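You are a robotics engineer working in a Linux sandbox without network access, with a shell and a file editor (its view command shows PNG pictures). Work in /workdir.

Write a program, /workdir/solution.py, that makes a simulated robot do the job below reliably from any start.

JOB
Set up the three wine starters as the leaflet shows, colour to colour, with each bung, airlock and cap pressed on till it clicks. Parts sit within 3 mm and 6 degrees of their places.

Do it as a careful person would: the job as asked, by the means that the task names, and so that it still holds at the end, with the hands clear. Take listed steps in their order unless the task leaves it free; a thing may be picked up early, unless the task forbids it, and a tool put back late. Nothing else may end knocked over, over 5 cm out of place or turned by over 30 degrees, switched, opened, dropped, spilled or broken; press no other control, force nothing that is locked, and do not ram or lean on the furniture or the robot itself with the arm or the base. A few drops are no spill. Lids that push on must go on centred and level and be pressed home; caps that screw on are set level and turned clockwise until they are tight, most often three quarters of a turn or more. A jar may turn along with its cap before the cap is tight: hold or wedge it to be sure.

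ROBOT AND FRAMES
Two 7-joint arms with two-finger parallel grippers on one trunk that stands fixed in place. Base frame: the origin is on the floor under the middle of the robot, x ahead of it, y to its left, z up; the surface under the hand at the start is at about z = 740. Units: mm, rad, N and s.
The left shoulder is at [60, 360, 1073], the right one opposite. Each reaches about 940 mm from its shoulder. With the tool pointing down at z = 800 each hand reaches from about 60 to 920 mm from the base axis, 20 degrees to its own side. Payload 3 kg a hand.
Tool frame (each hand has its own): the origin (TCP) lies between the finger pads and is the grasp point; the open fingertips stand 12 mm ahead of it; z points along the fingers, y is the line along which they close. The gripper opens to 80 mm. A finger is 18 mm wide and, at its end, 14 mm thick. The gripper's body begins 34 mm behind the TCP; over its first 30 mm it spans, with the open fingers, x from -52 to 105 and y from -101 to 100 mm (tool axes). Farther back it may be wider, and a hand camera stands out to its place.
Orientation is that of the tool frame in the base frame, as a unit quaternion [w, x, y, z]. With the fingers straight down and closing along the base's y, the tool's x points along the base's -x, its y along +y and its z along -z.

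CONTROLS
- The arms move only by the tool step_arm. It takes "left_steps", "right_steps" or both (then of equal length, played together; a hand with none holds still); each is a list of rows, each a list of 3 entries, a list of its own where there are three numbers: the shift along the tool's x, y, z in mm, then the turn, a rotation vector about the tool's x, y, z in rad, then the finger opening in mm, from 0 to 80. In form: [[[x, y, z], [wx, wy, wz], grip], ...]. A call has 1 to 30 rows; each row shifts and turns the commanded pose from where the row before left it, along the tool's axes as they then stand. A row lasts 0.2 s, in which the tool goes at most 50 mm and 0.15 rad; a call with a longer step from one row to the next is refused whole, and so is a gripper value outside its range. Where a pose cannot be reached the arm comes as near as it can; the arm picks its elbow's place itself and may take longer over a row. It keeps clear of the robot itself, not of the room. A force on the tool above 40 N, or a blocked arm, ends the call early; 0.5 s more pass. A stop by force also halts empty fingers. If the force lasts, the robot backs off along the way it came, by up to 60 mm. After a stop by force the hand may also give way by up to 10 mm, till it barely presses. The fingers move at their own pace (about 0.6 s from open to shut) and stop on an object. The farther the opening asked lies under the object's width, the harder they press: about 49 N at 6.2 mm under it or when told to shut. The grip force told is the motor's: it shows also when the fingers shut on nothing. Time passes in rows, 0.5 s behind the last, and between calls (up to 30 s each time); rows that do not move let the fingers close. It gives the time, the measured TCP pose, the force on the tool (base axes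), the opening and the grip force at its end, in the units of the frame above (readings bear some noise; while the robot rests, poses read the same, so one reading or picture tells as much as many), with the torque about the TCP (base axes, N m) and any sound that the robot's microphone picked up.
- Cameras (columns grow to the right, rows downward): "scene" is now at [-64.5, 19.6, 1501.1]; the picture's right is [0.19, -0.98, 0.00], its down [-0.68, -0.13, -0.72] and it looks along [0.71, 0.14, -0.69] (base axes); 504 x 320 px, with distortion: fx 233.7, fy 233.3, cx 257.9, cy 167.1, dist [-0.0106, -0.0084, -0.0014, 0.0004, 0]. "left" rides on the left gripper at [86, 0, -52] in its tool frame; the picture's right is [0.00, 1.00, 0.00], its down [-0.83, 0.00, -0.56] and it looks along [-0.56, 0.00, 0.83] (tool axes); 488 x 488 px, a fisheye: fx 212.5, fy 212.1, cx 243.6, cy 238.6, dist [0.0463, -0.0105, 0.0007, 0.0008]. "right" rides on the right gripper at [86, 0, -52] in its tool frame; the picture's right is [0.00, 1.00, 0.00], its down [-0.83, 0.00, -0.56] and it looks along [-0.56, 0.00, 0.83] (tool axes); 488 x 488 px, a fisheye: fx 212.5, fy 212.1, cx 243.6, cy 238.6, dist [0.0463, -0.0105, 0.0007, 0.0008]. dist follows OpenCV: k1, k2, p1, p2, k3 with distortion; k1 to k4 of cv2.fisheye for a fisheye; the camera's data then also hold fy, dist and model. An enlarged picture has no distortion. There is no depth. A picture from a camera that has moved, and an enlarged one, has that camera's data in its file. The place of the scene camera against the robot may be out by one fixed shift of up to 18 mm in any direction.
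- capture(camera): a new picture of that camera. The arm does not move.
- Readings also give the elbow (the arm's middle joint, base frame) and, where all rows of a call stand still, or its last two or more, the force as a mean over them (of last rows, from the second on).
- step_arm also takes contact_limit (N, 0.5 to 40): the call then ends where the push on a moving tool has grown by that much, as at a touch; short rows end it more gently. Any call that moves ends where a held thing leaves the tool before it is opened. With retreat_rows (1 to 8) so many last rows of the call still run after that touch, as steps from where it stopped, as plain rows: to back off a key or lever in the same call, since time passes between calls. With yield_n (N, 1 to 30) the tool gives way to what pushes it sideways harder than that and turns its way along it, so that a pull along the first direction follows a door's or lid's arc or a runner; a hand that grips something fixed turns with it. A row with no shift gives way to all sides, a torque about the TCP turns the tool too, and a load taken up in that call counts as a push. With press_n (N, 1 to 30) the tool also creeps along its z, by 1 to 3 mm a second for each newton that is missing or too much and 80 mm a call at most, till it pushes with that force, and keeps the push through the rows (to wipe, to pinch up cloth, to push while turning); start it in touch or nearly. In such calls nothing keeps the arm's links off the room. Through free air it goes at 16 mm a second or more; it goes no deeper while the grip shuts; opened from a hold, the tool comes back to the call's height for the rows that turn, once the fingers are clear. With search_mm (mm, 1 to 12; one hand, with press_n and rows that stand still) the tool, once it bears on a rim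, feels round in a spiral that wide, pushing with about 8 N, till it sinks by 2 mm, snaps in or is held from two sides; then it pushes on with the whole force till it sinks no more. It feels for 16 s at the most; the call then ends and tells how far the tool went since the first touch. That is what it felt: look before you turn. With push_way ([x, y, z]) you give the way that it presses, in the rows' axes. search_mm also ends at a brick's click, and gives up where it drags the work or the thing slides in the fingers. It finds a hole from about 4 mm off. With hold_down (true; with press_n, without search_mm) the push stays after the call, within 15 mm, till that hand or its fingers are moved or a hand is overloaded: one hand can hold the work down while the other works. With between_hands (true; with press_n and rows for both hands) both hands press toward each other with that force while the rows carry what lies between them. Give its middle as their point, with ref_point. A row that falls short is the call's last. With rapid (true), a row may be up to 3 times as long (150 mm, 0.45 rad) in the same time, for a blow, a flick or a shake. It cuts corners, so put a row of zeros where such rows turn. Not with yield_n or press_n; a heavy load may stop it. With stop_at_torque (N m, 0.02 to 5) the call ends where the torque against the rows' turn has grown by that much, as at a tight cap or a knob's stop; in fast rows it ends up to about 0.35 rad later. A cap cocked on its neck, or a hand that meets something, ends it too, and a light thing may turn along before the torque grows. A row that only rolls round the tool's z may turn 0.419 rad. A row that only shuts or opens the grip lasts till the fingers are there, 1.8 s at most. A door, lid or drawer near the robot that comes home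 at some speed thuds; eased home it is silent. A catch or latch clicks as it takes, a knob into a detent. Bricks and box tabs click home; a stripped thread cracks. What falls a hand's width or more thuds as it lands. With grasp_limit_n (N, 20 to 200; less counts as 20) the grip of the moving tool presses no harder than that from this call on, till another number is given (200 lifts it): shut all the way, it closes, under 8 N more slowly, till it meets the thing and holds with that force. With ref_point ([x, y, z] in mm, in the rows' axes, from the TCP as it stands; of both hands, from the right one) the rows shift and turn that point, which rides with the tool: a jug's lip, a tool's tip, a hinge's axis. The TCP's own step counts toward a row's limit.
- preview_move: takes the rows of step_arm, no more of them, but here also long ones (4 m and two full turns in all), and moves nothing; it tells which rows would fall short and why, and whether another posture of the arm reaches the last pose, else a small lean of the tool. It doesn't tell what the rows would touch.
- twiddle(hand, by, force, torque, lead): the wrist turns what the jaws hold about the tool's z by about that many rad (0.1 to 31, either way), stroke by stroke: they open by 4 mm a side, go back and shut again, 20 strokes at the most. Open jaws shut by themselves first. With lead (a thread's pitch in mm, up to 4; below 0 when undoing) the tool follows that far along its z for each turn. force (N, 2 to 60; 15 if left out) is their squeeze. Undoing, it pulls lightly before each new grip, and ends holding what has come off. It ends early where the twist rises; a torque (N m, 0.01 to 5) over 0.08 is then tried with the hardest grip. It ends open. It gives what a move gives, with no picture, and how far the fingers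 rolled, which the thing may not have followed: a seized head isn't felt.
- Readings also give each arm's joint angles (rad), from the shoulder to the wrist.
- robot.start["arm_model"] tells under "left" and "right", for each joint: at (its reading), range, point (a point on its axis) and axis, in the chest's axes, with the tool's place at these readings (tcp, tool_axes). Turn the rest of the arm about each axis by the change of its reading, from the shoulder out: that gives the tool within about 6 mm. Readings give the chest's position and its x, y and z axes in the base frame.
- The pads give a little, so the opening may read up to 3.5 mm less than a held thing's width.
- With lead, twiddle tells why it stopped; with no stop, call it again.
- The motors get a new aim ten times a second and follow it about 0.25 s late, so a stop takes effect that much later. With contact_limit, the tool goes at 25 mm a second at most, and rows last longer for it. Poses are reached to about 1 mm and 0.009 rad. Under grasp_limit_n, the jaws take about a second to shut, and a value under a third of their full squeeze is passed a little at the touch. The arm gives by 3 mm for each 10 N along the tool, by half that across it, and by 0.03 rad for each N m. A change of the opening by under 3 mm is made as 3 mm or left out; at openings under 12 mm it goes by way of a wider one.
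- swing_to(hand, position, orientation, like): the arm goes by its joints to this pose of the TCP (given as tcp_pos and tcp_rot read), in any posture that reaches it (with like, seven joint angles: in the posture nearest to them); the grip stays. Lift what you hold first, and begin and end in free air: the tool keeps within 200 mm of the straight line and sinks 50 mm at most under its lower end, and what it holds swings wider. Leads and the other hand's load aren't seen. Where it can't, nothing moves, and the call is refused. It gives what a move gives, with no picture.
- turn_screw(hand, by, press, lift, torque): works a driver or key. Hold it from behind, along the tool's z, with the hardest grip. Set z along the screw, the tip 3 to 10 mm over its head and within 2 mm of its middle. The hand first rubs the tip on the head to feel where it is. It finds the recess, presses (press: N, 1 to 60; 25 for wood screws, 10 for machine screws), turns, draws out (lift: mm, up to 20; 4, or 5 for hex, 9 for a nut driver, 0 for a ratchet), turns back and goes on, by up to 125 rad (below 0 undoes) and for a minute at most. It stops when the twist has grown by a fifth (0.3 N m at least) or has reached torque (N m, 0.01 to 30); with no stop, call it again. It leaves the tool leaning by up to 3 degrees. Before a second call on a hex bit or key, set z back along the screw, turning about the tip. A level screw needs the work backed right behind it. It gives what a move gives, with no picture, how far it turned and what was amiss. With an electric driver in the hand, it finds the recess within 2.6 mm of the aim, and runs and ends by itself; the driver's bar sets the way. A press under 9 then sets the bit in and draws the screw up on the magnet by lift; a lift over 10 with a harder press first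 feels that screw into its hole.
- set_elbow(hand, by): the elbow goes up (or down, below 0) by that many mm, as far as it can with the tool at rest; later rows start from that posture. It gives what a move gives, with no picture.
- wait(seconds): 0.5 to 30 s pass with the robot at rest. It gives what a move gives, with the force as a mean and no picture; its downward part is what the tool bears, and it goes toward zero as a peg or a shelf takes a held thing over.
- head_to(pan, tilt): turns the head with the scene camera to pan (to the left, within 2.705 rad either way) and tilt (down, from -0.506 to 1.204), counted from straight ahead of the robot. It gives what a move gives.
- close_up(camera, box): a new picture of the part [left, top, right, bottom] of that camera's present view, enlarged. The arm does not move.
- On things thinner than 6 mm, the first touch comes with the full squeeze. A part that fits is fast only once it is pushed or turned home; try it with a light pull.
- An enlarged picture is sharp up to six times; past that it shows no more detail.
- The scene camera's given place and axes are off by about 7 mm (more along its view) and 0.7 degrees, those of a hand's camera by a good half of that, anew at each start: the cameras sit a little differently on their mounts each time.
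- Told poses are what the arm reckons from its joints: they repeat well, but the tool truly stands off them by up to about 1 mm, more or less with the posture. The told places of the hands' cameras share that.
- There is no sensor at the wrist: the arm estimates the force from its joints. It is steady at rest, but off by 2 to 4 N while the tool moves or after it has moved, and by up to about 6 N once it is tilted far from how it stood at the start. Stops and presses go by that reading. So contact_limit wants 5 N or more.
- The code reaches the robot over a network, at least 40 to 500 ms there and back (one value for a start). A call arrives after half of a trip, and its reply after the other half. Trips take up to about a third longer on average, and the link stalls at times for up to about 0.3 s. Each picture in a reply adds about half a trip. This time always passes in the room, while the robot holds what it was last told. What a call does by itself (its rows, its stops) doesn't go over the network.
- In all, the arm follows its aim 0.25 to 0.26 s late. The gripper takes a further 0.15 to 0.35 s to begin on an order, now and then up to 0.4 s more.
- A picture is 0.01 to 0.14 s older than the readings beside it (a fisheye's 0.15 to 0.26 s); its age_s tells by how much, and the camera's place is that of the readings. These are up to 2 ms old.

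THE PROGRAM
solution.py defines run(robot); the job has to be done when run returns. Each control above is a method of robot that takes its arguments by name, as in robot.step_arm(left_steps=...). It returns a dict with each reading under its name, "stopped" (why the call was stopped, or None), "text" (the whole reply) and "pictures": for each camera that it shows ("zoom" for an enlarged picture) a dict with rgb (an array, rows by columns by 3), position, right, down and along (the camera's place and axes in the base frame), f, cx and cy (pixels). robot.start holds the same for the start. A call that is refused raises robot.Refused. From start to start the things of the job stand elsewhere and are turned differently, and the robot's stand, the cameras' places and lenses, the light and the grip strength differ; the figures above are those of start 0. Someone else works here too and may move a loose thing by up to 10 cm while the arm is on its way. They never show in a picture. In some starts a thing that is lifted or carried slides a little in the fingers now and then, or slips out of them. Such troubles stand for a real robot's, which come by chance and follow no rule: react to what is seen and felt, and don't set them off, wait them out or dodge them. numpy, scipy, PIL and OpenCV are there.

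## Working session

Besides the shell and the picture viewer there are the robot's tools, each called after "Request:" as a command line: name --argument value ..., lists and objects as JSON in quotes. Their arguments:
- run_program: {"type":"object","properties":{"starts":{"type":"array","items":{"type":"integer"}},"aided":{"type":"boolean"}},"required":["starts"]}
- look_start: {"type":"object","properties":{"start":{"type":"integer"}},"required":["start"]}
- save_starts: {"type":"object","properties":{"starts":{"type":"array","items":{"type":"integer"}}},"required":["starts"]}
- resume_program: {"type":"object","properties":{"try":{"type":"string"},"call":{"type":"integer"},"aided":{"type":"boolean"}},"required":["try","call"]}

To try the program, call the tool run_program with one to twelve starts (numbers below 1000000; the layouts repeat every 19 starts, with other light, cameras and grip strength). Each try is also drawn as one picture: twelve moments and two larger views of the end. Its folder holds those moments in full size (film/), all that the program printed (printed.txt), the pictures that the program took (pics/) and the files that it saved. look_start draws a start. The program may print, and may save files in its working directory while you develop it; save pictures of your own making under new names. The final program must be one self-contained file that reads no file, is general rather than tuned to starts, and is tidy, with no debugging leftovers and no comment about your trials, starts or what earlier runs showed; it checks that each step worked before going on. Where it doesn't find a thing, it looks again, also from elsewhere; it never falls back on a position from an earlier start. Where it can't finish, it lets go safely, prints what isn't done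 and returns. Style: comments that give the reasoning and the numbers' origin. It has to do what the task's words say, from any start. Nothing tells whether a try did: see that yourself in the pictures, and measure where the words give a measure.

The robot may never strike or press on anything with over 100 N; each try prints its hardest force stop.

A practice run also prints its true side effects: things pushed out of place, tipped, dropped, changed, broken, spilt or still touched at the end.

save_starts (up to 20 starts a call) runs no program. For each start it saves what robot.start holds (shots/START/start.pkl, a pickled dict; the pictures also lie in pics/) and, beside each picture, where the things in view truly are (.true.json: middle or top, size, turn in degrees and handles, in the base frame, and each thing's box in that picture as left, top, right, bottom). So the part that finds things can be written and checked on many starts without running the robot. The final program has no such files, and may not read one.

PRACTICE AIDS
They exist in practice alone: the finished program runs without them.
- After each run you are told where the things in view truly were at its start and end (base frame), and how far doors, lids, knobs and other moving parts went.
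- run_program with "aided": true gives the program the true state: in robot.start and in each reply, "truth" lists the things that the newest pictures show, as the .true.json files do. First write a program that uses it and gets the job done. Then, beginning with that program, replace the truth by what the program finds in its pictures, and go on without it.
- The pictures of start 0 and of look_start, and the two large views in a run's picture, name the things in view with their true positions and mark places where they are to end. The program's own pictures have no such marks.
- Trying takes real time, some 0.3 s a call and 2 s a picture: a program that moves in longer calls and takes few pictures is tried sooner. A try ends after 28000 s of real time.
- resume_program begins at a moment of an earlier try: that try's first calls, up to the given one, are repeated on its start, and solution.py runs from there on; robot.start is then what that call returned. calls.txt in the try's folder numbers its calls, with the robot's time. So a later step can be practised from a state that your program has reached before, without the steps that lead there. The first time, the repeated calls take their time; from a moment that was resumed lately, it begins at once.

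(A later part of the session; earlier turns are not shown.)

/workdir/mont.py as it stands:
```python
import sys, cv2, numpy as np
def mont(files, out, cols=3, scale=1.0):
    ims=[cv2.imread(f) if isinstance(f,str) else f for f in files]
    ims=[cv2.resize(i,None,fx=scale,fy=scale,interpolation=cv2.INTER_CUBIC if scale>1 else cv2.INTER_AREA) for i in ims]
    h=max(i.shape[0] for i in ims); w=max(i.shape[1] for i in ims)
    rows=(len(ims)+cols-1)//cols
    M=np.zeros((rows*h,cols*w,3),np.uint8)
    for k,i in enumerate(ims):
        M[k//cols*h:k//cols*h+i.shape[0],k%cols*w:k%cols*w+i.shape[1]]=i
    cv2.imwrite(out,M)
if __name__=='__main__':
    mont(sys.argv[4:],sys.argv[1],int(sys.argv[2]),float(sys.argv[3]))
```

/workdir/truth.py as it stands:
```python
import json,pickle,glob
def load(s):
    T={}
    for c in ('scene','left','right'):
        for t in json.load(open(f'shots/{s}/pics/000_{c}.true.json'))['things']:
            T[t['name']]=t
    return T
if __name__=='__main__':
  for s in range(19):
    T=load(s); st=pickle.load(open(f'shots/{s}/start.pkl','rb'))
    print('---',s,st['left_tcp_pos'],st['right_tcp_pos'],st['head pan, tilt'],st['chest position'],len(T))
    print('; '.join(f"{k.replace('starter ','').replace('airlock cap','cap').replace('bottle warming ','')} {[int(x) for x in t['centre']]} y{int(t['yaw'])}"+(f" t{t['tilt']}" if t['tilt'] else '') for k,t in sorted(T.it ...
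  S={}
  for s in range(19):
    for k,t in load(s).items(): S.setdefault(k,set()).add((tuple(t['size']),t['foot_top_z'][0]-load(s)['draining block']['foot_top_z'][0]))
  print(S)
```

```bash
cd /workdir; cat dev/base.py; cat dev/e3.py; python3 truth.py | head -60; ls runs/*; cat shots/0/pics/000_left.true.json | head -60
```

```text
import time, pickle
import numpy as np, cv2
from scipy.spatial.transform import Rotation as Rot
DOWN = np.diag([-1., 1., -1.])
def rotv(v): return Rot.from_rotvec(v).as_matrix()
def logr(R): return Rot.from_matrix(R).as_rotvec()
def tool_rot(yaw, tilt=0.):
    return rotv([0,0,yaw]) @ DOWN @ rotv([0,tilt,0])
def project(pic, P):
    Rc = np.array([pic['right'], pic['down'], pic['along']])
    q = (np.atleast_2d(P) - pic['position']) @ Rc.T
    if pic.get('model') == 'fisheye':
        r = np.hypot(q[:,0], q[:,1]); th = np.arctan2(r, q[:,2]); k = pic['dist']
        d = th*(1+k[0]*th**2+k[1]*th**4+k[2]*th**6+k[3]*th**8)
        xy = q[:,:2]*(d/np.maximum(r,1e-9))[:,None]
    else:
        xy = q[:,:2]/q[:,2:]
    return xy*[pic['f'], pic.get('fy', pic['f'])] + [pic['cx'], pic['cy']]
class B:
    def __init__(s, robot):
        s.robot = robot; s.r = dict(robot.start); s.grip={'left':80,'right':80}; s.log=[]; s.pics=dict(robot.start['pictures'])
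    def call(s, name, **kw):
        t=time.time()
        r = getattr(s.robot, name)(**kw)
        s.r.update(r); s.pics.update(r.get('pictures') or {})
        s.log.append((name,{k:v for k,v in r.items() if k not in ('pictures','text')}))
        return r
    def pose(s, h):
        w,x,y,z = s.r[h+'_tcp_rot']
        return np.array(s.r[h+'_tcp_pos'], float), Rot.from_quat([x,y,z,w]).as_matrix()
    def rows(s, h, way, step=40, turn=0.14, grip=None):
        p,R = s.pose(h); rows=[]
        if grip is not None: s.grip[h]=grip
        for p1,R1 in way:
            p1=np.array(p1,float); w = logr(R.T@R1)
            n = max(1,int(np.ceil(max(np.linalg.norm(p1-p)/step, np.linalg.norm(w)/turn))))
            d=(p1-p)/n
            for i in range(n):
                rows.append([(R.T@d).tolist(), (w/n).tolist(), s.grip[h]]); R = R@rotv(w/n)
            p=p1
        return rows
    def move(s, h, way, step=40, turn=0.14, grip=None, **kw):
        rows = s.rows(h, way, step, turn, grip)
        for i in range(0,len(rows),30):
            r = s.call('step_arm', **{h+'_steps': rows[i:i+30]}, **kw)
            if r['stopped']: break
        p,R=s.pose(h)
        print('  ',h,'stop',r['stopped'],'err', np.round(p-way[-1][0],1), 'F', s.r[h+'_wrist_force'], 'w', s.r[h+'_grip_width'], s.r[h+'_grip_force'])
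        return r
    def campic(s, h):
        p,R = s.pose(h); pic = dict(s.robot.start['pictures'][h])
        pic['position']=p+R@[86,0,-52]; pic['right']=R@[0,1,0]; pic['down']=R@[-.827,0,-.562]; pic['along']=R@[-.562,0,.827]
        return pic
    def zoom(s, h, P, rad):
        pic = s.campic(h); uv = project(pic, P)[0]; w = max(41, rad/np.linalg.norm(P-pic['position'])*pic['f'])
        uv=np.clip(uv,w,488-w)
        r = s.call('close_up', camera=h, box=[int(uv[0]-w),int(uv[1]-w),int(uv[0]+w),int(uv[1]+w)])
        return r['pictures']['zoom']
    def T(s, name):
        for t in s.r['truth']:
            if t['name']==name: return t
    def extra(s,r):
        return {k:v for k,v in r.items() if k not in ('truth','time','stopped','text','pictures') and not k.startswith(('left_','right_','chest','head','left joints','right joints'))}
    def creep(s,h,d,n,lim=33):
        for i in range(n):
            p,R=s.pose(h)
            r=s.call('step_arm',**{h+'_steps':[[(R.T@[0,0,-d]).tolist(),[0,0,0],s.grip[h]]]})
            print('     creep',r[h+'_tcp_pos'],r[h+'_wrist_force'],r[h+'_grip_width'],r['stopped'],s.extra(r))
            if r['stopped'] or abs(r[h+'_wrist_force'][2])>lim: break
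    def rep(s,h,r):
        print('     ',r['time'],r[h+'_tcp_pos'],r[h+'_wrist_force'],r[h+'_grip_width'],r['stopped'],s.extra(r))
    def tr(s,*names):
        for n in names:
            t=s.T(n); print('   T',n,t and (t['centre'],t['tilt'],t['foot_top_z']))
def run(robot):
    b=B(robot); T={t['name']:np.array(t['centre']) for t in robot.start['truth']}
    Z=lambda P,z: np.array([P[0],P[1],z]); ring=[620.4,153.6]
    h='left'; R=tool_rot(0); P=T['elderflower starter bottle']
    b.move(h,[(Z(P,1000),R),(Z(P,900),R)],grip=60); b.zoom(h,Z(P,800),70)
    b.move(h,[(Z(P,848),R)]); b.zoom(h,Z(P,810),70)
    b.move(h,[(Z(P,848),R)],grip=0)
    b.move(h,[(Z(P,910),R)]); b.zoom(h,Z(P,870),70); b.tr('elderflower starter bottle'); b.rep(h,b.call('wait',seconds=1))
    b.move(h,[(Z(ring,910),R),(Z(ring,900),R)]); b.zoom(h,Z(ring,830),90)
    b.rep(h,b.move(h,[(Z(ring,865),R)],step=5,contact_limit=6))
    b.move(h,[b.pose(h)],grip=60); b.move(h,[(Z(ring,940),R)]); b.zoom(h,Z(ring,830),70); b.tr('elderflower starter bottle')
    b.move(h,[(Z(ring,1000),R),([500,450,1050],R)])
    h='right'; P=T['yellow bung']; R=tool_rot(np.radians(27-35),-0.44); back=-R[:,2]
    G=Z(P,797)+back*0
    b.move(h,[(Z(P,1000),tool_rot(0)),(G+[0,0,70],R)],grip=46); b.zoom(h,Z(P,790),50)
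    b.rep(h,b.move(h,[(G,R)],step=5,contact_limit=6)); b.zoom(h,Z(P,790),40)
    b.move(h,[(G,R)],grip=0)
    b.move(h,[(G+[0,0,50],R)]); b.zoom(h,Z(P,835),35); b.tr('yellow bung')
    R2=tool_rot(np.radians(0),-0.44)
    b.move(h,[(G+[0,0,150],R),(Z(ring,950),R2),(Z(ring,925),R2)]); b.zoom(h,Z(ring,890),55); b.tr('yellow bung')
    b.rep(h,b.move(h,[(Z(ring,895),R2)],step=3,contact_limit=5))
    b.creep(h,1.5,12)
    b.zoom(h,Z(ring,880),55); b.tr('yellow bung','elderflower starter bottle')
    b.move(h,[b.pose(h)],grip=50); b.move(h,[(Z(ring,950),R2)]); b.zoom(h,Z(ring,880),55); b.tr('yellow bung','elderflower starter bottle')
    P=T['yellow airlock']; R=tool_rot(np.radians(27+90))
    b.move(h,[(Z(ring,1000),R2),(Z(P,1000),R),(Z(P,880),R)],grip=46); b.zoom(h,Z(P,810),50)
    b.rep(h,b.move(h,[(Z(P,824),R)],step=5,contact_limit=6))
    b.move(h,[(Z(P,824),R)],grip=0)
    b.move(h,[(Z(P,900),R)]); b.zoom(h,Z(P,875),50); b.tr('yellow airlock')
    R=tool_rot(0)
    b.move(h,[(Z(P,1000),R),(Z(ring,1000),R),(Z(ring,975),R)]); b.zoom(h,Z(ring,925),70); b.tr('yellow airlock')
    b.rep(h,b.move(h,[(Z(ring,935),R)],step=3,contact_limit=5))
    b.creep(h,1.5,12)
    b.zoom(h,Z(ring,915),70); b.tr('yellow airlock','yellow bung')
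    b.move(h,[b.pose(h)],grip=50); b.move(h,[(Z(ring,1000),R)]); b.zoom(h,Z(ring,915),55); b.tr('yellow airlock','yellow bung')
    b.move(h,[([500,-350,1050],R)])
    h='left'; P=T['yellow airlock cap']; R=tool_rot(0)
    b.move(h,[(Z(P,1000),R),(Z(P,810),R)],grip=56); b.zoom(h,Z(P,750),40)
    b.rep(h,b.move(h,[(Z(P,755),R)],step=5,contact_limit=6))
    b.move(h,[(Z(P,755),R)],grip=0)
    b.move(h,[(Z(P,800),R)]); b.zoom(h,Z(P,793),35); b.tr('yellow airlock cap')
    b.move(h,[(Z(P,1000),R),(Z(ring,1000),R),(Z(ring,985),R)]); b.zoom(h,Z(ring,950),60); b.tr('yellow airlock cap')
    b.rep(h,b.move(h,[(Z(ring,945),R)],step=3,contact_limit=5))
    b.creep(h,1.5,12)
    b.zoom(h,Z(ring,935),60); b.tr('yellow airlock cap','yellow airlock')
    b.move(h,[b.pose(h)],grip=56); b.move(h,[(Z(ring,1010),R)]); b.zoom(h,Z(ring,925),55); b.tr('yellow airlock cap','yellow airlock')
    b.call('close_up',camera='scene',box=[215,130,295,190])
    pickle.dump(b.log,open('log.pkl','wb'))
--- 0 [495.9, 188.1, 1066.8] [606.8, -292.3, 1072.4] [0.194, 0.761] [-0.0, -0.0, 1072.9] 15
bilberry bottle [736, 85, 800] y55; blue airlock [601, -66, 799] y-63; blue cap [786, 331, 748] y-72; blue bung [575, -138, 779] y-63; block [619, 134, 770] y-93; damson bottle [839, 176, 800] y-88; dial thermometer [803, -147, 764] y-101 t180; draining block [612, -148, 760] y-63; elderflower bottle [625, 453, 800] y-47; red airlock [625, -112, 799] y-63; red cap [717, 250, 748] y-77; red bung [598, -184, 779] y-63; yellow airlock [648, -159, 799] y-63; yellow cap [810, 487, 748] y164; yellow bung [551, -91, 779] y-63
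--- 1 [578.5, 171.3, 1082.1] [490.1, -287.4, 1083.8] [0.035, 0.84] [0.2, 0.0, 1072.9] 15
bilberry bottle [645, 210, 800] y110; blue airlock [614, -255, 799] y-96; blue cap [697, 379, 748] y-59; blue bung [553, -301, 779] y-96; block [506, 65, 770] y7; damson bottle [774, 186, 800] y-7; dial thermometer [449, -49, 764] y-89 t180; draining block [578, -329, 760] y-96; elderflower bottle [565, 384, 800] y59; red airlock [608, -306, 799] y-96; red cap [551, 234, 748] y96; red bung [547, -352, 779] y-96; yellow airlock [603, -358, 799] y-96; yellow cap [697, -59, 748] y-71; yellow bung [558, -249, 779] y-96
--- 2 [478.9, 237.0, 990.2] [602.4, -215.8, 1076.9] [0.314, 0.915] [0.2, 0.1, 1072.9] 15
bilberry bottle [352, 357, 800] y128; blue airlock [666, -64, 799] y-85; blue cap [551, 174, 748] y96; blue bung [615, -121, 779] y-85; block [425, 94, 770] y96; damson bottle [638, 320, 800] y70; dial thermometer [370, -146, 758] y-51 t92; draining block [645, -144, 760] y-85; elderflower bottle [429, 497, 800] y-65; red airlock [671, -116, 799] y-85; red cap [587, 86, 748] y143; red bung [620, -173, 779] y-85; yellow airlock [675, -168, 799] y-85; yellow cap [805, 363, 748] y-20; yellow bung [610, -69, 779] y-85
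--- 3 [573.8, 337.9, 1014.4] [609.4, -247.2, 1069.1] [0.216, 0.881] [-0.1, 0.1, 1072.9] 15
bilberry bottle [448, 369, 800] y-150; blue airlock [439, -107, 799] y-56; blue cap [738, 339, 748] y-76; blue bung [421, -181, 779] y-56; block [469, 92, 770] y133; damson bottle [707, 68, 800] y84; dial thermometer [759, -57, 758] y160 t92; draining block [459, -187, 760] y-56; elderflower bottle [554, 588, 800] y0; red airlock [468, -150, 799] y-56; red cap [535, 476, 748] y-67; red bung [450, -224, 779] y-56; yellow airlock [497, -193, 799] y-56; yellow cap [663, 277, 748] y129; yellow bung [392, -138, 779] y-56
--- 4 [417.6, 356.7, 1039.1] [408.3, -44.0, 1057.1] [0.281, 0.831] [0.0, -0.0, 1073.1] 15
bilberry bottle [498, 514, 800] y-66; blue airlock [541, -63, 799] y-95; blue cap [370, 497, 748] y-160; blue bung [481, -110, 779] y-95; block [523, 246, 770] y89; damson bottle [690, 176, 800] y-28; dial thermometer [683, 50, 758] y-61 t92; draining block [506, -139, 760] y-95; elderflower bottle [571, 642, 800] y127; red airlock [536, -115, 799] y-95; red cap [711, 584, 748] y43; red bung [476, -162, 779] y-95; yellow airlock [532, -167, 799] y-95; yellow cap [637, 429, 748] y39; yellow bung [485, -59, 779] y-95
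--- 5 [509.4, 286.2, 1002.9] [653.5, -211.7, 1045.8] [0.115, 0.846] [-0.0, 0.0, 1073.0] 16
bilberry bottle [553, 368, 800] y11; blue airlock [507, -146, 799] y-97; blue cap [672, 288, 748] y-105; blue bung [445, -191, 779] y-97; block [484, 150, 770] y85; damson bottle [629, 117, 800] y97; dial thermometer [537, -252, 764] y-89 t180; draining block [470, -220, 760] y-97; elderflower bottle [727, 423, 800] y124; leaflet [874, 72, 873] y-89; red airlock [501, -198, 799] y-97; red cap [650, 431, 748] y172; red bung [439, -243, 779] y-97; yellow airlock [494, -250, 799] y-97; yellow cap [573, 470, 748] y-36; yellow bung [451, -140, 779] y-97
--- 6 [530.8, 268.9, 1048.2] [502.7, -164.4, 1053.2] [0.143, 0.822] [-0.1, 0.0, 1073.0] 15
bilberry bottle [786, 304, 800] y157; blue airlock [674, -56, 799] y-70; blue cap [565, 221, 748] y179; blue bung [638, -124, 779] y-70; block [595, 72, 770] y-8; damson bottle [482, 475, 800] y178; dial thermometer [785, -247, 758] y65 t92; draining block [673, -139, 760] y-70; elderflower bottle [463, 332, 800] y-7; red airlock [691, -105, 799] y-70; red cap [455, 222, 748] y-11; red bung [656, -173, 779] y-70; yellow airlock [708, -154, 799] y-70; yellow cap [601, 507, 748] y175; yellow bung [621, -75, 779] y-70
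--- 7 [493.4, 212.0, 1014.1] [517.6, -248.8, 1047.7] [0.133, 0.873] [0.1, -0.1, 1073.0] 16
bilberry bottle [485, 220, 800] y-105; blue airlock [528, -119, 799] y-118; blue cap [441, 468, 748] y45; blue bung [454, -139, 779] y-118; block [586, 56, 770] y-177; damson bottle [629, 315, 800] y-168; dial thermometer [662, -111, 758] y146 t92; draining block [467, -175, 760] y-118; elderflower bottle [694, 505, 800] y-98; leaflet [864, 227, 873] y-86; red airlock [504, -165, 799] y-118; red cap [370, 295, 748] y-114; red bung [430, -185, 779] y-118; yellow airlock [480, -211, 799] y-118; yellow cap [561, 229, 748] y-141; yellow bung [478, -93, 779] y-118
--- 8 [475.6, 378.3, 1006.0] [480.5, -62.5, 997.1] [0.279, 0.846] [-0.1, 0.2, 1073.0] 15
bilberry bottle [463, 510, 800] y177; blue airlock [623, 47, 799] y-87; blue cap [659, 405, 748] y-83; blue bung [569, -8, 779] y-87; block [619, 228, 770] y157; damson bottle [531, 430, 800] y-3; dial thermometer [685, -108, 751] y164 t65; draining block [599, -33, 760] y-87; elderflower bottle [706, 582, 800] y-73; red airlock [625, -5, 799] y-87; red cap [377, 233, 748] y122; red bung [572, -60, 779] y-87; yellow airlock [628, -57, 799] y-87; yellow cap [782, 402, 748] y-163; yellow bung [567, 44, 779] y-87
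--- 9 [617.2, 151.0, 1035.4] [509.3, -302.0, 997.8] [0.166, 0.836] [0.0, 0.0, 1073.0] 16
bilberry bottle [710, 245, 800] y-81; blue airlock [662, -246, 799] y-81; blue cap [543, 543, 748] y-61; blue bung [615, -306, 779] y-81; block [569, 35, 770] y-149; damson bottle [714, 374, 800] y99; dial thermometer [544, -150, 758] y30 t92; draining block [647, -328, 760] y-81; elderflower bottle [405, 330, 800] y-104; leaflet [896, -25, 873] y-83; red airlock [670, -298, 799] y-81; red cap [574, 300, 748] y-99; red bung [623, -358, 779] y-81; yellow airlock [678, -349, 799] y-81; yellow cap [431, 220, 748] y-137; yellow bung [607, -255, 779] y-81
--- 10 [407.0, 56.5, 1058.7] [422.8, -324.3, 1085.0] [0.075, 0.904] [0.0, 0.1, 1073.1] 15
bilberry bottle [414, 59, 800] y-87; blue airlock [683, -275, 799] y-121; blue cap [711, 210, 748] y-125; blue bung [608, -290, 779] y-121; block [557, -6, 770] y-97; damson bottle [585, 330, 800] y58; dial thermometer [679, -156, 758] y107 t92; draining block [619, -327, 760] y-121; elderflower bottle [311, 296, 800] y97; red airlock [656, -319, 799] y-121; red cap [599, 238, 748] y72; red bung [582, -335, 779] y-121; yellow airlock [630, -364, 799] y-121; yellow cap [694, 146, 748] y101; yellow bung [635, -246, 779] y-121
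--- 11 [498.7, 216.5, 991.7] [515.3, -207.0, 1025.3] [0.133, 0.815] [-0.1, 0.0, 1073.0] 15
bilberry bottle [524, 225, 800] y-175; blue airlock [570, -148, 799] y-77; blue cap [594, 247, 748] y-116; blue bung [527, -211, 779] y-77; block [673, 46, 770] y149; damson bottle [602, 345, 800] y-68; dial thermometer [704, -337, 751] y-91 t65; draining block [561, -230, 760] y-77; elderflower bottle [786, 488, 800] y-38; red airlock [582, -198, 799] y-77; red cap [735, 230, 748] y-42; red bung [539, -262, 779] y-77; yellow airlock [594, -249, 799] y-77; yellow cap [653, 493, 748] y-95; yellow bung [516, -160, 779] y-77
--- 12 [485.8, 185.0, 1026.0] [479.6, -260.9, 1004.1] [0.168, 0.88] [0.0, 0.2, 1073.1] 15
bilberry bottle [802, 345, 800] y135; blue airlock [673, -124, 799] y-104; blue cap [665, 144, 748] y155; blue bung [606, -161, 779] y-104; block [494, 11, 770] y9; damson bottle [453, 227, 800] y137; dial thermometer [350, -106, 751] y-167 t65; draining block [626, -193, 760] y-104; elderflower bottle [565, 402, 800] y-83; red airlock [660, -174, 799] y-104; red cap [709, 372, 748] y-137; red bung [593, -211, 779] y-104; yellow airlock [647, -225, 799] y-104; yellow cap [780, 100, 748] y114; yellow bung [619, -110, 779] y-104
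--- 13 [631.2, 203.6, 1036.2] [623.5, -279.0, 1085.8] [0.108, 0.845] [0.1, 0.0, 1072.9] 16
bilberry bottle [679, 328, 800] y13; blue airlock [609, -188, 799] y-70; blue cap [412, 238, 748] y147; blue bung [574, -256, 779] y-70; block [541, 47, 770] y171; damson bottle [628, 200, 800] y80; dial thermometer [573, -95, 758] y45 t92; draining block [610, -271, 760] y-70; elderflower bottle [564, 416, 800] y158; leaflet [861, 62, 873] y-95; red airlock [627, -237, 799] y-70; red cap [673, 426, 748] y-24; red bung [593, -305, 779] y-70; yellow airlock [645, -286, 799] y-70; yellow cap [486, 272, 748] y-45; yellow bung [556, -208, 779] y-70
--- 14 [633.4, 225.8, 1004.1] [544.5, -293.7, 986.8] [0.176, 0.815] [0.0, 0.1, 1072.9] 15
bilberry bottle [766, 185, 800] y-147; blue airlock [696, -20, 799] y-63; blue cap [572, 209, 748] y-25; blue bung [669, -91, 779] y-63; block [530, -117, 770] y-87; damson bottle [668, 231, 800] y-162; dial thermometer [609, -317, 758] y-69 t92; draining block [706, -102, 760] y-63; elderflower bottle [528, 512, 800] y88; red airlock [719, -66, 799] y-63; red cap [847, 394, 748] y130; red bung [693, -138, 779] y-63; yellow airlock [743, -112, 799] y-63; yellow cap [601, 357, 748] y-128; yellow bung [646, -45, 779] y-63
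--- 15 [480.1, 71.5, 986.5] [418.1, -337.4, 1024.7] [-0.007, 0.852] [-0.1, -0.2, 1073.0] 16
bilberry bottle [720, 290, 800] y39; blue airlock [514, -256, 799] y-92; blue cap [444, 108, 748] y-33; blue bung [456, -306, 779] y-92; block [559, -23, 770] y-91; damson bottle [675, 144, 800] y60; dial thermometer [758, -373, 758] y89 t92; draining block [484, -333, 760] y-92; elderflower bottle [599, 418, 800] y94; leaflet [885, 76, 873] y-92; red airlock [512, -308, 799] y-92; red cap [531, 225, 748] y-115; red bung [455, -358, 779] y-92; yellow airlock [511, -360, 799] y-92; yellow cap [615, 267, 748] y-78; yellow bung [458, -254, 779] y-92
--- 16 [530.6, 158.4, 1033.7] [563.2, -290.6, 1048.1] [-0.133, 0.822] [0.1, 0.1, 1073.0] 15
bilberry bottle [627, 326, 800] y-22; blue airlock [552, -209, 799] y-61; blue cap [659, -130, 748] y31; blue bung [527, -281, 779] y-61; block [588, 17, 770] y-3; damson bottle [825, 98, 800] y8; dial thermometer [636, -550, 758] y46 t92; draining block [565, -291, 760] y-61; elderflower bottle [779, 269, 800] y-104; red airlock [577, -254, 799] y-61; red cap [610, 238, 748] y167; red bung [552, -327, 779] y-61; yellow airlock [602, -300, 799] y-61; yellow cap [729, -141, 748] y-15; yellow bung [503, -236, 779] y-61
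--- 17 [680.1, 163.3, 1079.5] [585.3, -296.7, 1032.9] [0.145, 0.895] [0.1, 0.0, 1072.9] 16
bilberry bottle [711, 167, 800] y-91; blue airlock [624, -178, 799] y-83; blue cap [390, 453, 748] y102; blue bung [575, -236, 779] y-83; block [425, 67, 770] y-172; damson bottle [451, 231, 800] y111; dial thermometer [602, 13, 758] y64 t92; draining block [606, -259, 760] y-83; elderflower bottle [722, 423, 800] y-162; leaflet [918, 26, 873] y-93; red airlock [630, -230, 799] y-83; red cap [607, 412, 748] y15; red bung [581, -288, 779] y-83; yellow airlock [637, -281, 799] y-83; yellow cap [713, 66, 748] y177; yellow bung [569, -185, 779] y-83
--- 18 [659.9, 227.4, 1000.6] [568.5, -233.8, 1094.4] [0.185, 0.866] [-0.1, 0.0, 1073.1] 16
bilberry bottle [665, 412, 800] y54; blue airlock [526, -172, 799] y-116; blue cap [411, 238, 748] y-70; blue bung [453, -194, 779] y-116; block [567, 70, 770] y-75; damson bottle [537, 317, 800] y108; dial thermometer [729, -303, 758] y-32 t92; draining block [467, -230, 760] y-116; elderflower bottle [442, 459, 800] y-30; leaflet [885, 101, 873] y-98; red airlock [503, -218, 799] y-116; red cap [334, 177, 748] y75; red bung [430, -241, 779] y-116; yellow airlock [481, -265, 799] y-116; yellow cap [698, 59, 748] y-91; yellow bung [476, -147, 779] y-116
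{'bottle warming block': {((298.0, 96.0, 60.0), 0.0)}, 'damson starter bottle': {((56.0, 56.0, 120.0), 0.0)}, 'elderflower starter bottle': {((56.0, 56.0, 120.0), 0.0)}, 'bilberry starter bottle': {((56.0, 56.0, 120.0), 0.0)}, 'dial thermometer': {((36.0, 36.0, 48.0), 0.0), ((36.0, 36.0, 48.0), -7.0), ((36.0, 36.0, 48.0), -17.0), ((36.0, 36.0, 48.0), -8.0), ((36.0, 36.0, 48.0), -18.0), ((36.0, 36.0, 48.0), -6.0), ((36.0, 36.0, 48.0), -22.0)}, 'red bung': {((36.0, 36.0, 27.0), 26.0)}, 'red airlock': {((30.0, 30.0, 78.0), 20.0)}, 'red airlock cap': {((37.0, 36.0, 16.0), 0.0)}, 'yellow bung': {((36.0, 36.0, 27.0), 26.0)}, 'yellow airlock': {((30.0, 30.0, 78.0), 20.0)}, 'yellow airlock cap': {((37.0, 36.0, 16.0), 0.0)}, 'blue bung': {((36.0, 36.0, 27.0), 26.0)}, 'blue airlock': {((30.0, 30.0, 78.0), 20.0)}, 'blue airlock cap': {((37.0, 36.0, 16.0), 0.0)}, 'draining block': {((200.0, 100.0, 40.0), 0.0)}, 'leaflet': {((420.0, 193.0, 265.0), 0.0)}}
runs/002_start0:
calls.txt
film
film.png
pics
printed.txt
solution.py

runs/003_start3:
calls.txt
film
film.png
pics
printed.txt
solution.py

runs/004_start8:
pics

runs/005_start0:
calls.txt
film
film.png
pics
printed.txt
solution.py

runs/006_start0:
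calls.txt
film
film.png
log.pkl
pics
printed.txt
solution.py

runs/007_start0:
calls.txt
film
film.png
log.pkl
pics
printed.txt
solution.py
{"time_s": 0.0, "things": [{"name": "bottle warming block", "centre": [619.0, 134.0, 770.0], "size": [298.0, 96.0, 60.0], "yaw": -93.0, "tilt": 0, "foot_top_z": [740.0, 800.0], "box": [141, 197, 295, 247]}, {"name": "damson starter bottle", "centre": [839.0, 176.0, 800.0], "size": [56.0, 56.0, 120.0], "yaw": -88.0, "tilt": 0, "foot_top_z": [740.0, 860.0], "box": [228, 287, 252, 335]}, {"name": "elderflower starter bottle", "centre": [625.0, 453.0, 800.0], "size": [56.0, 56.0, 120.0], "yaw": -47.0, "tilt": 0, "foot_top_z": [740.0, 860.0], "box": [352, 211, 397, 264]}, {"name": "bilberry starter bottle", "centre": [736.0, 85.0, 800.0], "size": [56.0, 56.0, 120.0], "yaw": 55.0, "tilt": 0, "foot_top_z": [740.0, 860.0], "box": [181, 254, 213, 308]}, {"name": "dial thermometer", "centre": [803.0, -147.0, 764.0], "size": [36.0, 36.0, 48.0], "yaw": -101.0, "tilt": 180, "foot_top_z": [740.0, 788.0], "box": [117, 275, 131, 294]}, {"name": "red bung", "centre": [598.0, -184.0, 779.0], "size": [36.0, 36.0, 27.0], "yaw": -63.0, "tilt": 0, "foot_top_z": [766.0, 793.0], "box": [68, 217, 84, 235]}, {"name": "red airlock", "centre": [625.0, -112.0, 799.0], "size": [30.0, 30.0, 78.0], "yaw": -63.0, "tilt": 0, "foot_top_z": [760.0, 838.0], "box": [86, 230, 109, 256]}, {"name": "red airlock cap", "centre": [717.0, 250.0, 748.0], "size": [37.0, 36.0, 16.0], "yaw": -77.0, "tilt": 0, "foot_top_z": [740.0, 756.0], "box": [263, 250, 281, 267]}, {"name": "yellow bung", "centre": [551.0, -91.0, 779.0], "size": [36.0, 36.0, 27.0], "yaw": -63.0, "tilt": 0, "foot_top_z": [766.0, 793.0], "box": [91, 193, 111, 214]}, {"name": "yellow airlock", "centre": [648.0, -159.0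, 799.0], "size": [30.0, 30.0, 78.0], "yaw": -63.0, "tilt": 0, "foot_top_z": [760.0, 838.0], "box": [74, 240, 97, 265]}, {"name": "yellow airlock cap", "centre": [810.0, 487.0, 748.0], "size": [37.0, 36.0, 16.0], "yaw": 164.0, "tilt": 0, "foot_top_z": [740.0, 756.0], "box": [347, 276, 362, 290]}, {"name": "blue bung", "centre": [575.0, -138.0, 779.0], "size": [36.0, 36.0, 27.0], "yaw": -63.0, "tilt": 0, "foot_top_z": [766.0, 793.0], "box": [79, 206, 96, 225]}, {"name": "blue airlock", "centre": [601.0, -66.0, 799.0], "size": [30.0, 30.0, 78.0], "yaw": -63.0, "tilt": 0, "foot_top_z": [760.0, 838.0], "box": [99, 219, 125, 245]}, {"name": "blue airlock cap", "centre": [786.0, 331.0, 748.0], "size": [37.0, 36.0, 16.0], "yaw": -72.0, "tilt": 0, "foot_top_z": [740.0, 756.0], "box": [293, 272, 310, 287]}, {"name": "draining block", "centre": [612.0, -148.0, 760.0], "size": [200.0, 100.0, 40.0], "yaw": -63.0, "tilt": 0, "foot_top_z": [740.0, 780.0], "box": [59, 178, 142, 262]}]}
```

View /workdir/start0/pics/000_scene.png

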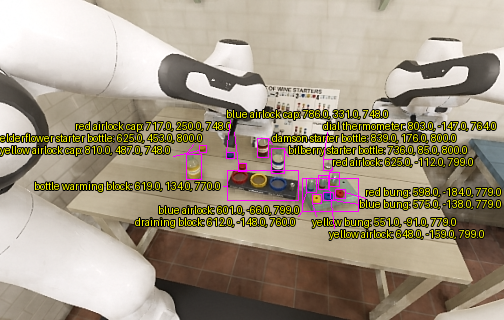

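```bash
cd /workdir; python3 mont.py /tmp/a.png 4 0.9 runs/007_start0/pics/{002,012,021,029,050,053,061,081,085,093,112}_zoom.png runs/005_start0/pics/016_*.png; python3 mont.py /tmp/b.png 3 1.0 shots/5/pics/000_left.png shots/5/pics/000_right.png shots/13/pics/000_left.png shots/13/pics/000_right.png shots/11/pics/000_right.png shots/17/pics/000_left.png; ls runs/005_start0/pics runs/004_start8/pics runs/003_start3/pics
```

```text
runs/003_start3/pics:
000_left.json
000_left.png
000_right.json
000_right.png
000_scene.json
000_scene.png
001_zoom.json
001_zoom.png
002_zoom.json
002_zoom.png
003_zoom.json
003_zoom.png
004_zoom.json
004_zoom.png
005_zoom.json
005_zoom.png

runs/004_start8/pics:
000_left.json
000_left.png
000_right.json
000_right.png
000_scene.json
000_scene.png

runs/005_start0/pics:
000_left.json
000_left.png
000_right.json
000_right.png
000_scene.json
000_scene.png
006_left.json
006_left.png
009_left.json
009_left.png
010_zoom.json
010_zoom.png
012_zoom.json
012_zoom.png
015_right.json
015_right.png
016_zoom.json
016_zoom.png
018_right.json
018_right.png
019_zoom.json
019_zoom.png
020_zoom.json
020_zoom.png
024_left.json
024_left.png
025_zoom.json
025_zoom.png
026_zoom.json
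026_zoom.png
```

View /tmp/a.png

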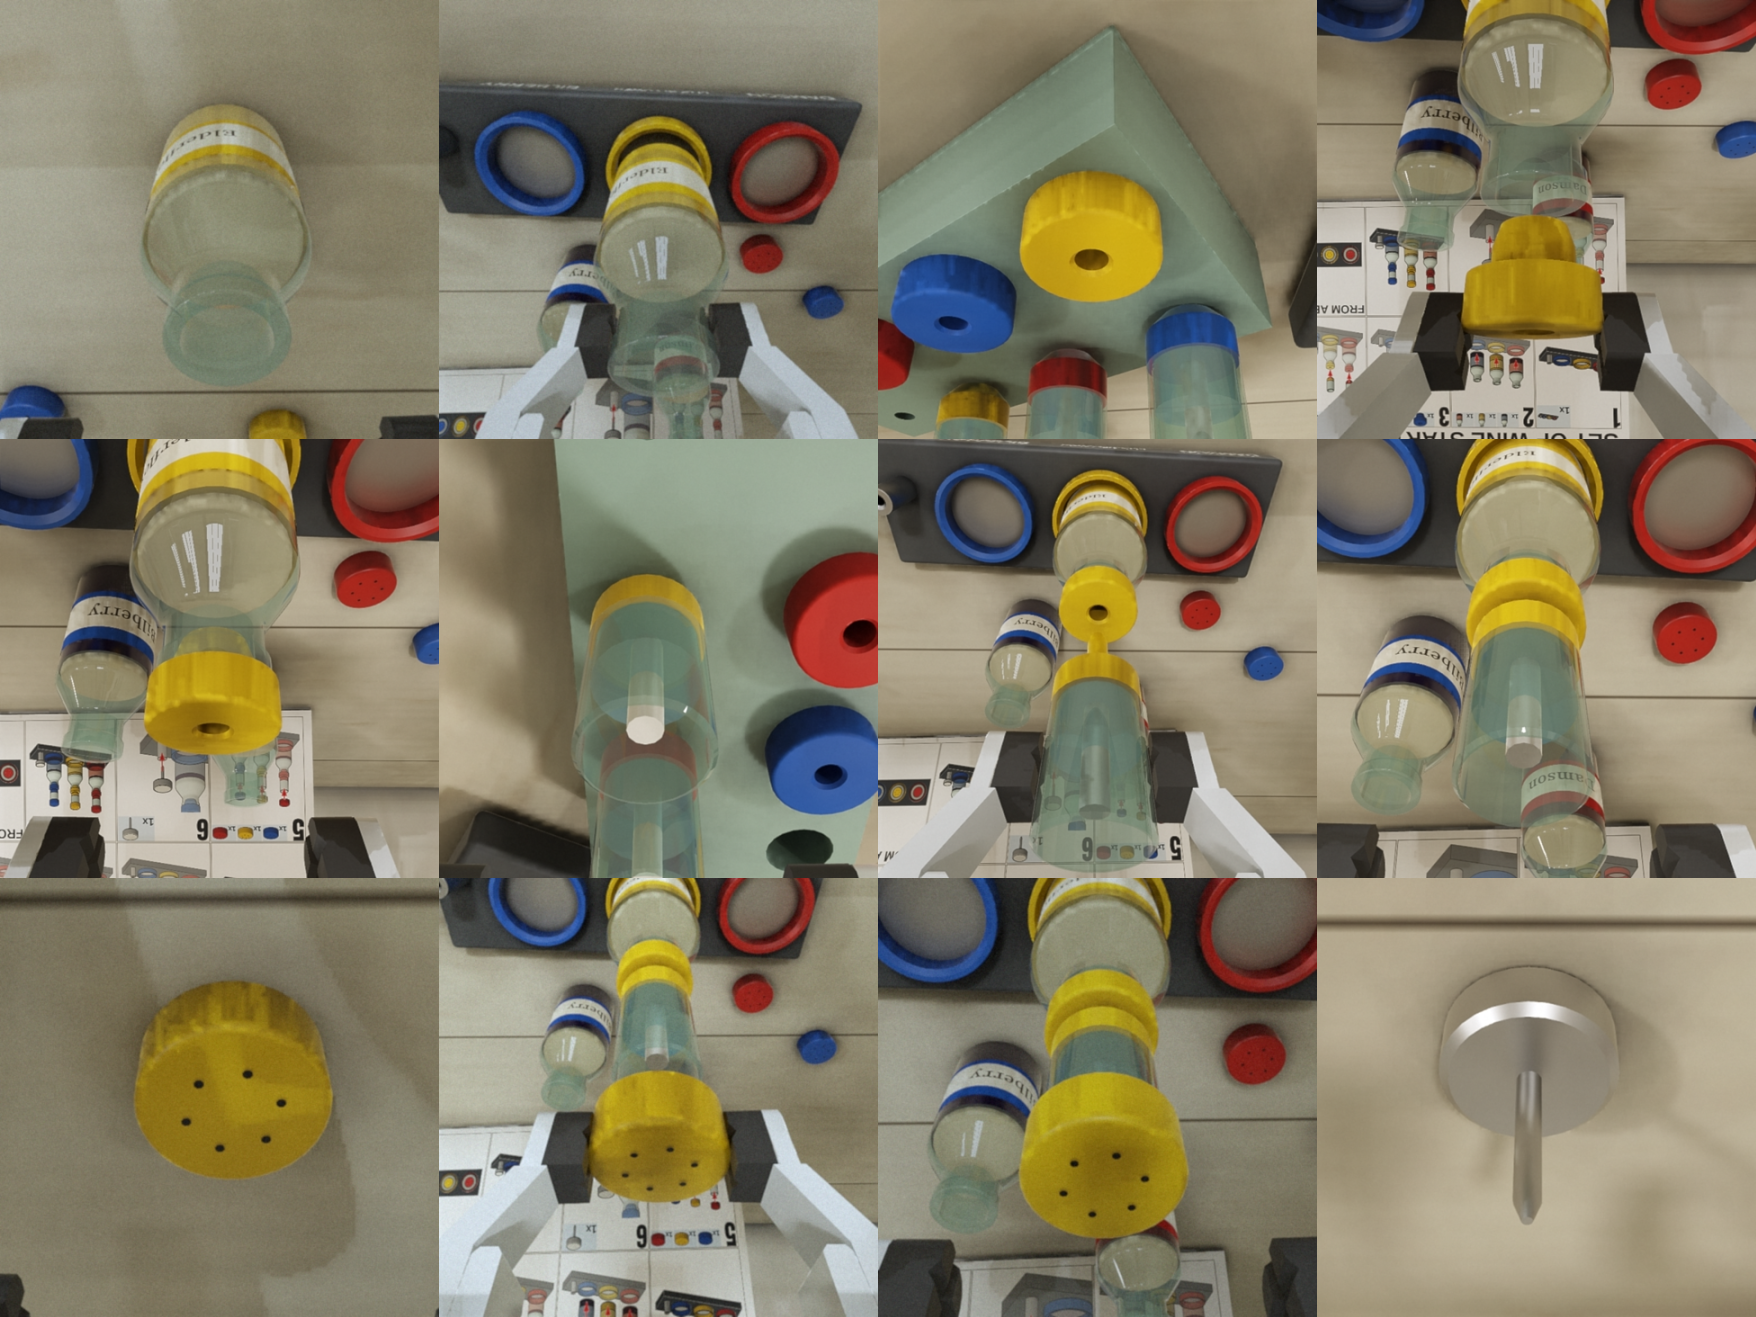

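View /tmp/b.png

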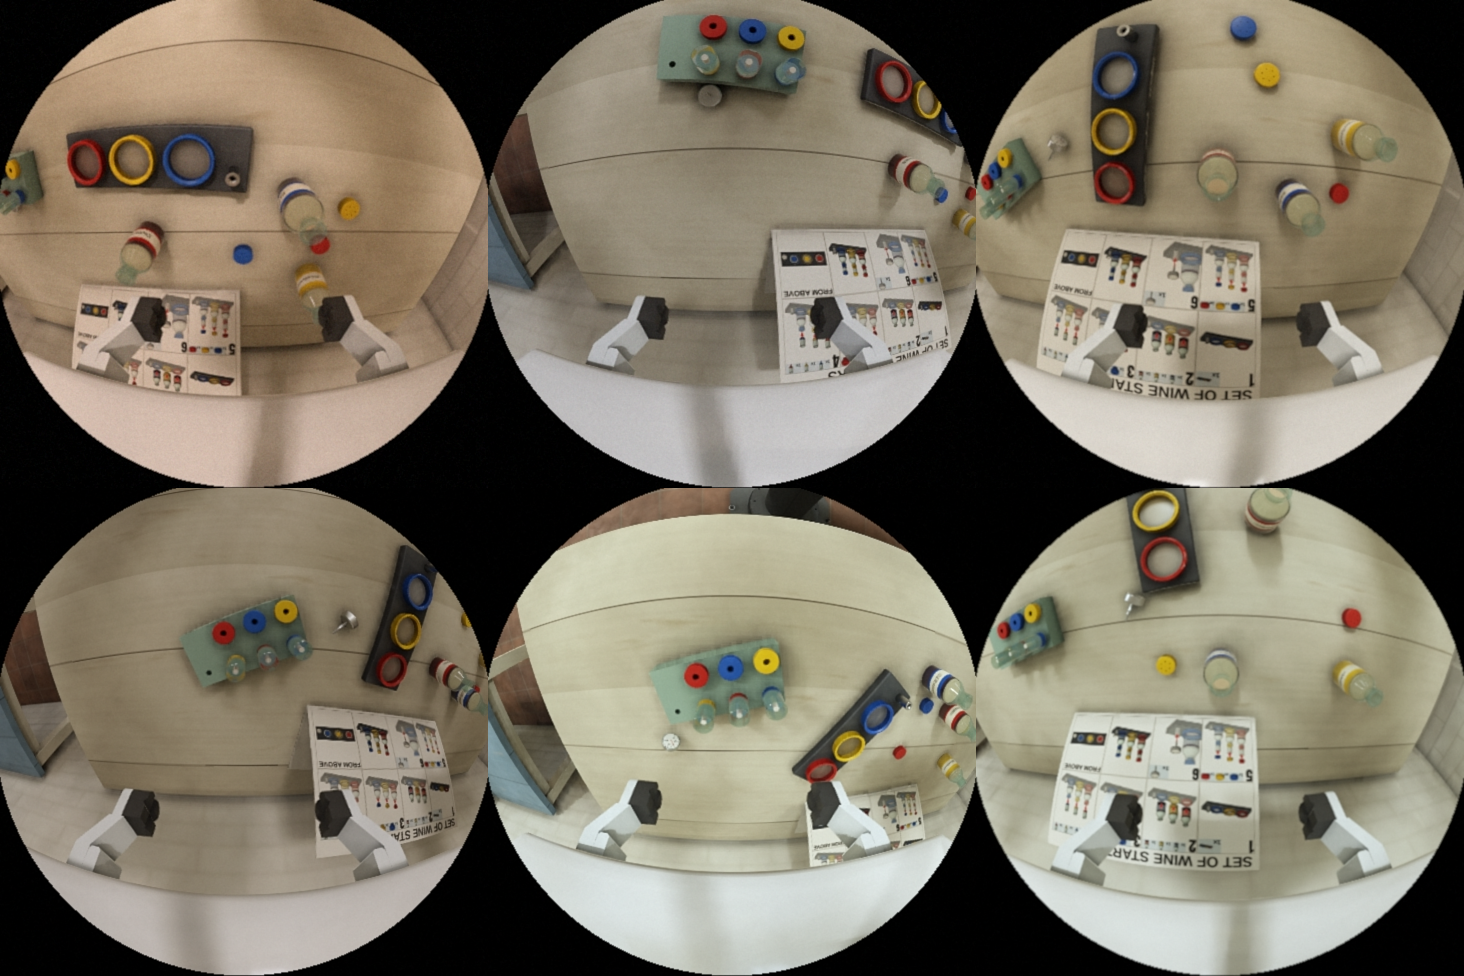

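```bash
cd /workdir; python3 - <<'E'
import pickle,numpy as np
st=pickle.load(open('shots/0/start.pkl','rb'))
print([k for k in st])
m=st['arm_model']; print(m.keys()); 
for s in ('left','right'):
    print(s,{k:v for k,v in m[s].items() if k!='joints'})
    for j in m[s].get('joints',[]): print(j)
print({k:(v if k!='rgb' else v.shape) for k,v in st['pictures']['left'].items()})
log=pickle.load(open('runs/006_start0/log.pkl','rb'))
for n,r in log:
    if n=='preview_move': print(r)
log=pickle.load(open('runs/007_start0/log.pkl','rb'))
for i,(n,r) in enumerate(log[28:50]):
    if n=='step_arm': print(i+28,r['time'],r['right_tcp_pos'],r['right_wrist_force'],r['right_grip_width'],r.get('heard'),r['stopped'])
E
```

```text
['stopped', 'text', 'time', 'left_tcp_pos', 'left_tcp_rot', 'left_wrist_force', 'left_torque', 'left_grip_width', 'left_grip_force', 'left_joint angles', 'left_elbow', 'right_tcp_pos', 'right_tcp_rot', 'right_wrist_force', 'right_torque', 'right_grip_width', 'right_grip_force', 'right_joint angles', 'right_elbow', 'chest position', 'chest axes', 'head pan, tilt', 'pictures', 'arm_model']
dict_keys(['left', 'right'])
left {'at': [0.25185, -0.23091, 0.11833, 2.33769, 0.03142, 1.03289, 0.35081], 'range': [[-2.86234, 2.86234], [-1.72788, 1.72788], [-2.86234, 2.86234], [0.10472, 3.03687], [-2.86234, 2.86234], [-0.57596, 3.12414], [-3.64774, 2.07694]], 'point': [[60.0, 360.0, 0.0], [60.0, 360.0, 0.0], [-10.0, 378.0, 307.6], [64.8, 348.7, 326.4], [413.3, 218.3, 200.6], [413.3, 218.3, 200.6], [495.9, 188.0, 93.6]], 'axis': [[0.0, 0.0, -1.0], [0.2492, 0.9684, 0.0], [0.2216, -0.057, -0.9735], [0.3589, 0.933, 0.027], [-0.8066, 0.2954, 0.512], [0.344, 0.939, 0.0001], [-0.0004, 0.0001, 1.0]], 'slides': [False, False, False, False, False, False, False], 'tcp': [496.0,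 188.0, -6.4], 'tool_axes': [[-1.0, 0.0003, -0.0004], [0.0003, 1.0, -0.0001], [0.0004, -0.0001, -1.0]]}
right {'at': [0.09006, 0.00942, 0.03334, 2.05408, -0.00035, 1.07722, 0.12235], 'range': [[-2.86234, 2.86234], [-1.72788, 1.72788], [-2.86234, 2.86234], [0.10472, 3.03687], [-2.86234, 2.86234], [-0.57596, 3.12414], [-3.64774, 2.07694]], 'point': [[60.0, -360.0, 0.0], [60.0, -360.0, 0.0], [63.0, -359.7, 316.0], [144.8, -349.6, 315.2], [519.3, -303.1, 206.3], [519.3, -303.1, 206.3], [606.7, -292.2, 99.4]], 'axis': [[0.0, 0.0, 1.0], [-0.0899, 0.9959, 0.0], [0.0093, 0.0008, 1.0], [-0.1231, 0.9924, 0.0003], [0.8744, 0.1086, -0.473], [-0.1233, 0.9924, 0.0], [0.001, 0.0001, -1.0]], 'slides': [False, False, False, False, False, False, False], 'tcp': [606.8, -292.2, -0.6], 'tool_axes': [[-1.0, -0.0012, -0.001], [-0.0012, 1.0, 0.0001], [0.001, 0.0001, -1.0]]}
{'position': array([ 410.4,  188.9, 1118.6]), 'right': array([ 4.e-04,  1.e+00, -3.e-04]), 'down': array([ 8.272e-01, -2.000e-04,  5.620e-01]), 'along': array([ 5.620e-01, -4.000e-04, -8.272e-01]), 'f': 212.5, 'cx': 243.6, 'cy': 238.6, 'fy': 212.1, 'dist': array([ 0.0463, -0.0105,  0.0007,  0.0008]), 'model': 'fisheye', 'age_s': 0.227, 'rgb': (488, 488, 3)}
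28 43.4 [620.4, 153.4, 902.6] [-0.7, -1.6, 9.9] 34.7 None None
29 44.3 [620.6, 153.6, 902.6] [-0.9, -1.9, 11.6] 34.7 None None
30 45.4 [620.6, 153.8, 902.5] [-1.9, -3.2, 14.9] 34.7 None None
31 46.4 [620.9, 154.1, 902.4] [-2.3, -3.9, 16.5] 34.7 None None
32 47.4 [620.6, 154.5, 901.6] [-3.0, -4.7, 18.3] 34.7 snap None
33 48.4 [620.6, 154.7, 901.6] [-2.9, -5.3, 19.6] 34.7 None None
34 49.4 [620.6, 154.6, 901.6] [-3.5, -4.9, 22.1] 34.7 None None
35 50.4 [620.7, 154.9, 901.7] [-4.0, -6.1, 24.8] 34.7 None None
36 51.5 [620.7, 154.8, 901.7] [-4.7, -6.0, 27.1] 34.7 None None
38 54.2 [620.6, 154.8, 901.6] [-0.6, -0.4, 0.3] 49.8 None None
39 55.4 [621.1, 152.3, 932.5] [1.5, -0.3, -0.5] 49.8 None None
41 60.7 [649.4, -158.8, 881.3] [0.2, 0.9, 2.2] 45.6 None None
43 64.4 [648.5, -159.2, 823.1] [-0.6, 1.5, 1.4] 45.6 None None
44 66.0 [648.0, -159.7, 824.2] [0.1, 1.5, 0.9] 30.0 None None
45 67.1 [647.5, -158.9, 900.0] [-0.5, 1.7, -0.1] 30.0 None None
47 73.2 [620.6, 155.0, 976.6] [-0.6, 0.8, 1.4] 30.0 None None
49 77.1 [620.7, 153.6, 942.8] [-1.7, 0.9, 1.5] 30.0 None stopped in row 13 (right hand): the force on the tool changed by as much as was asked; the commanded pose now lies on the row's line, as far along as the tool got
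```

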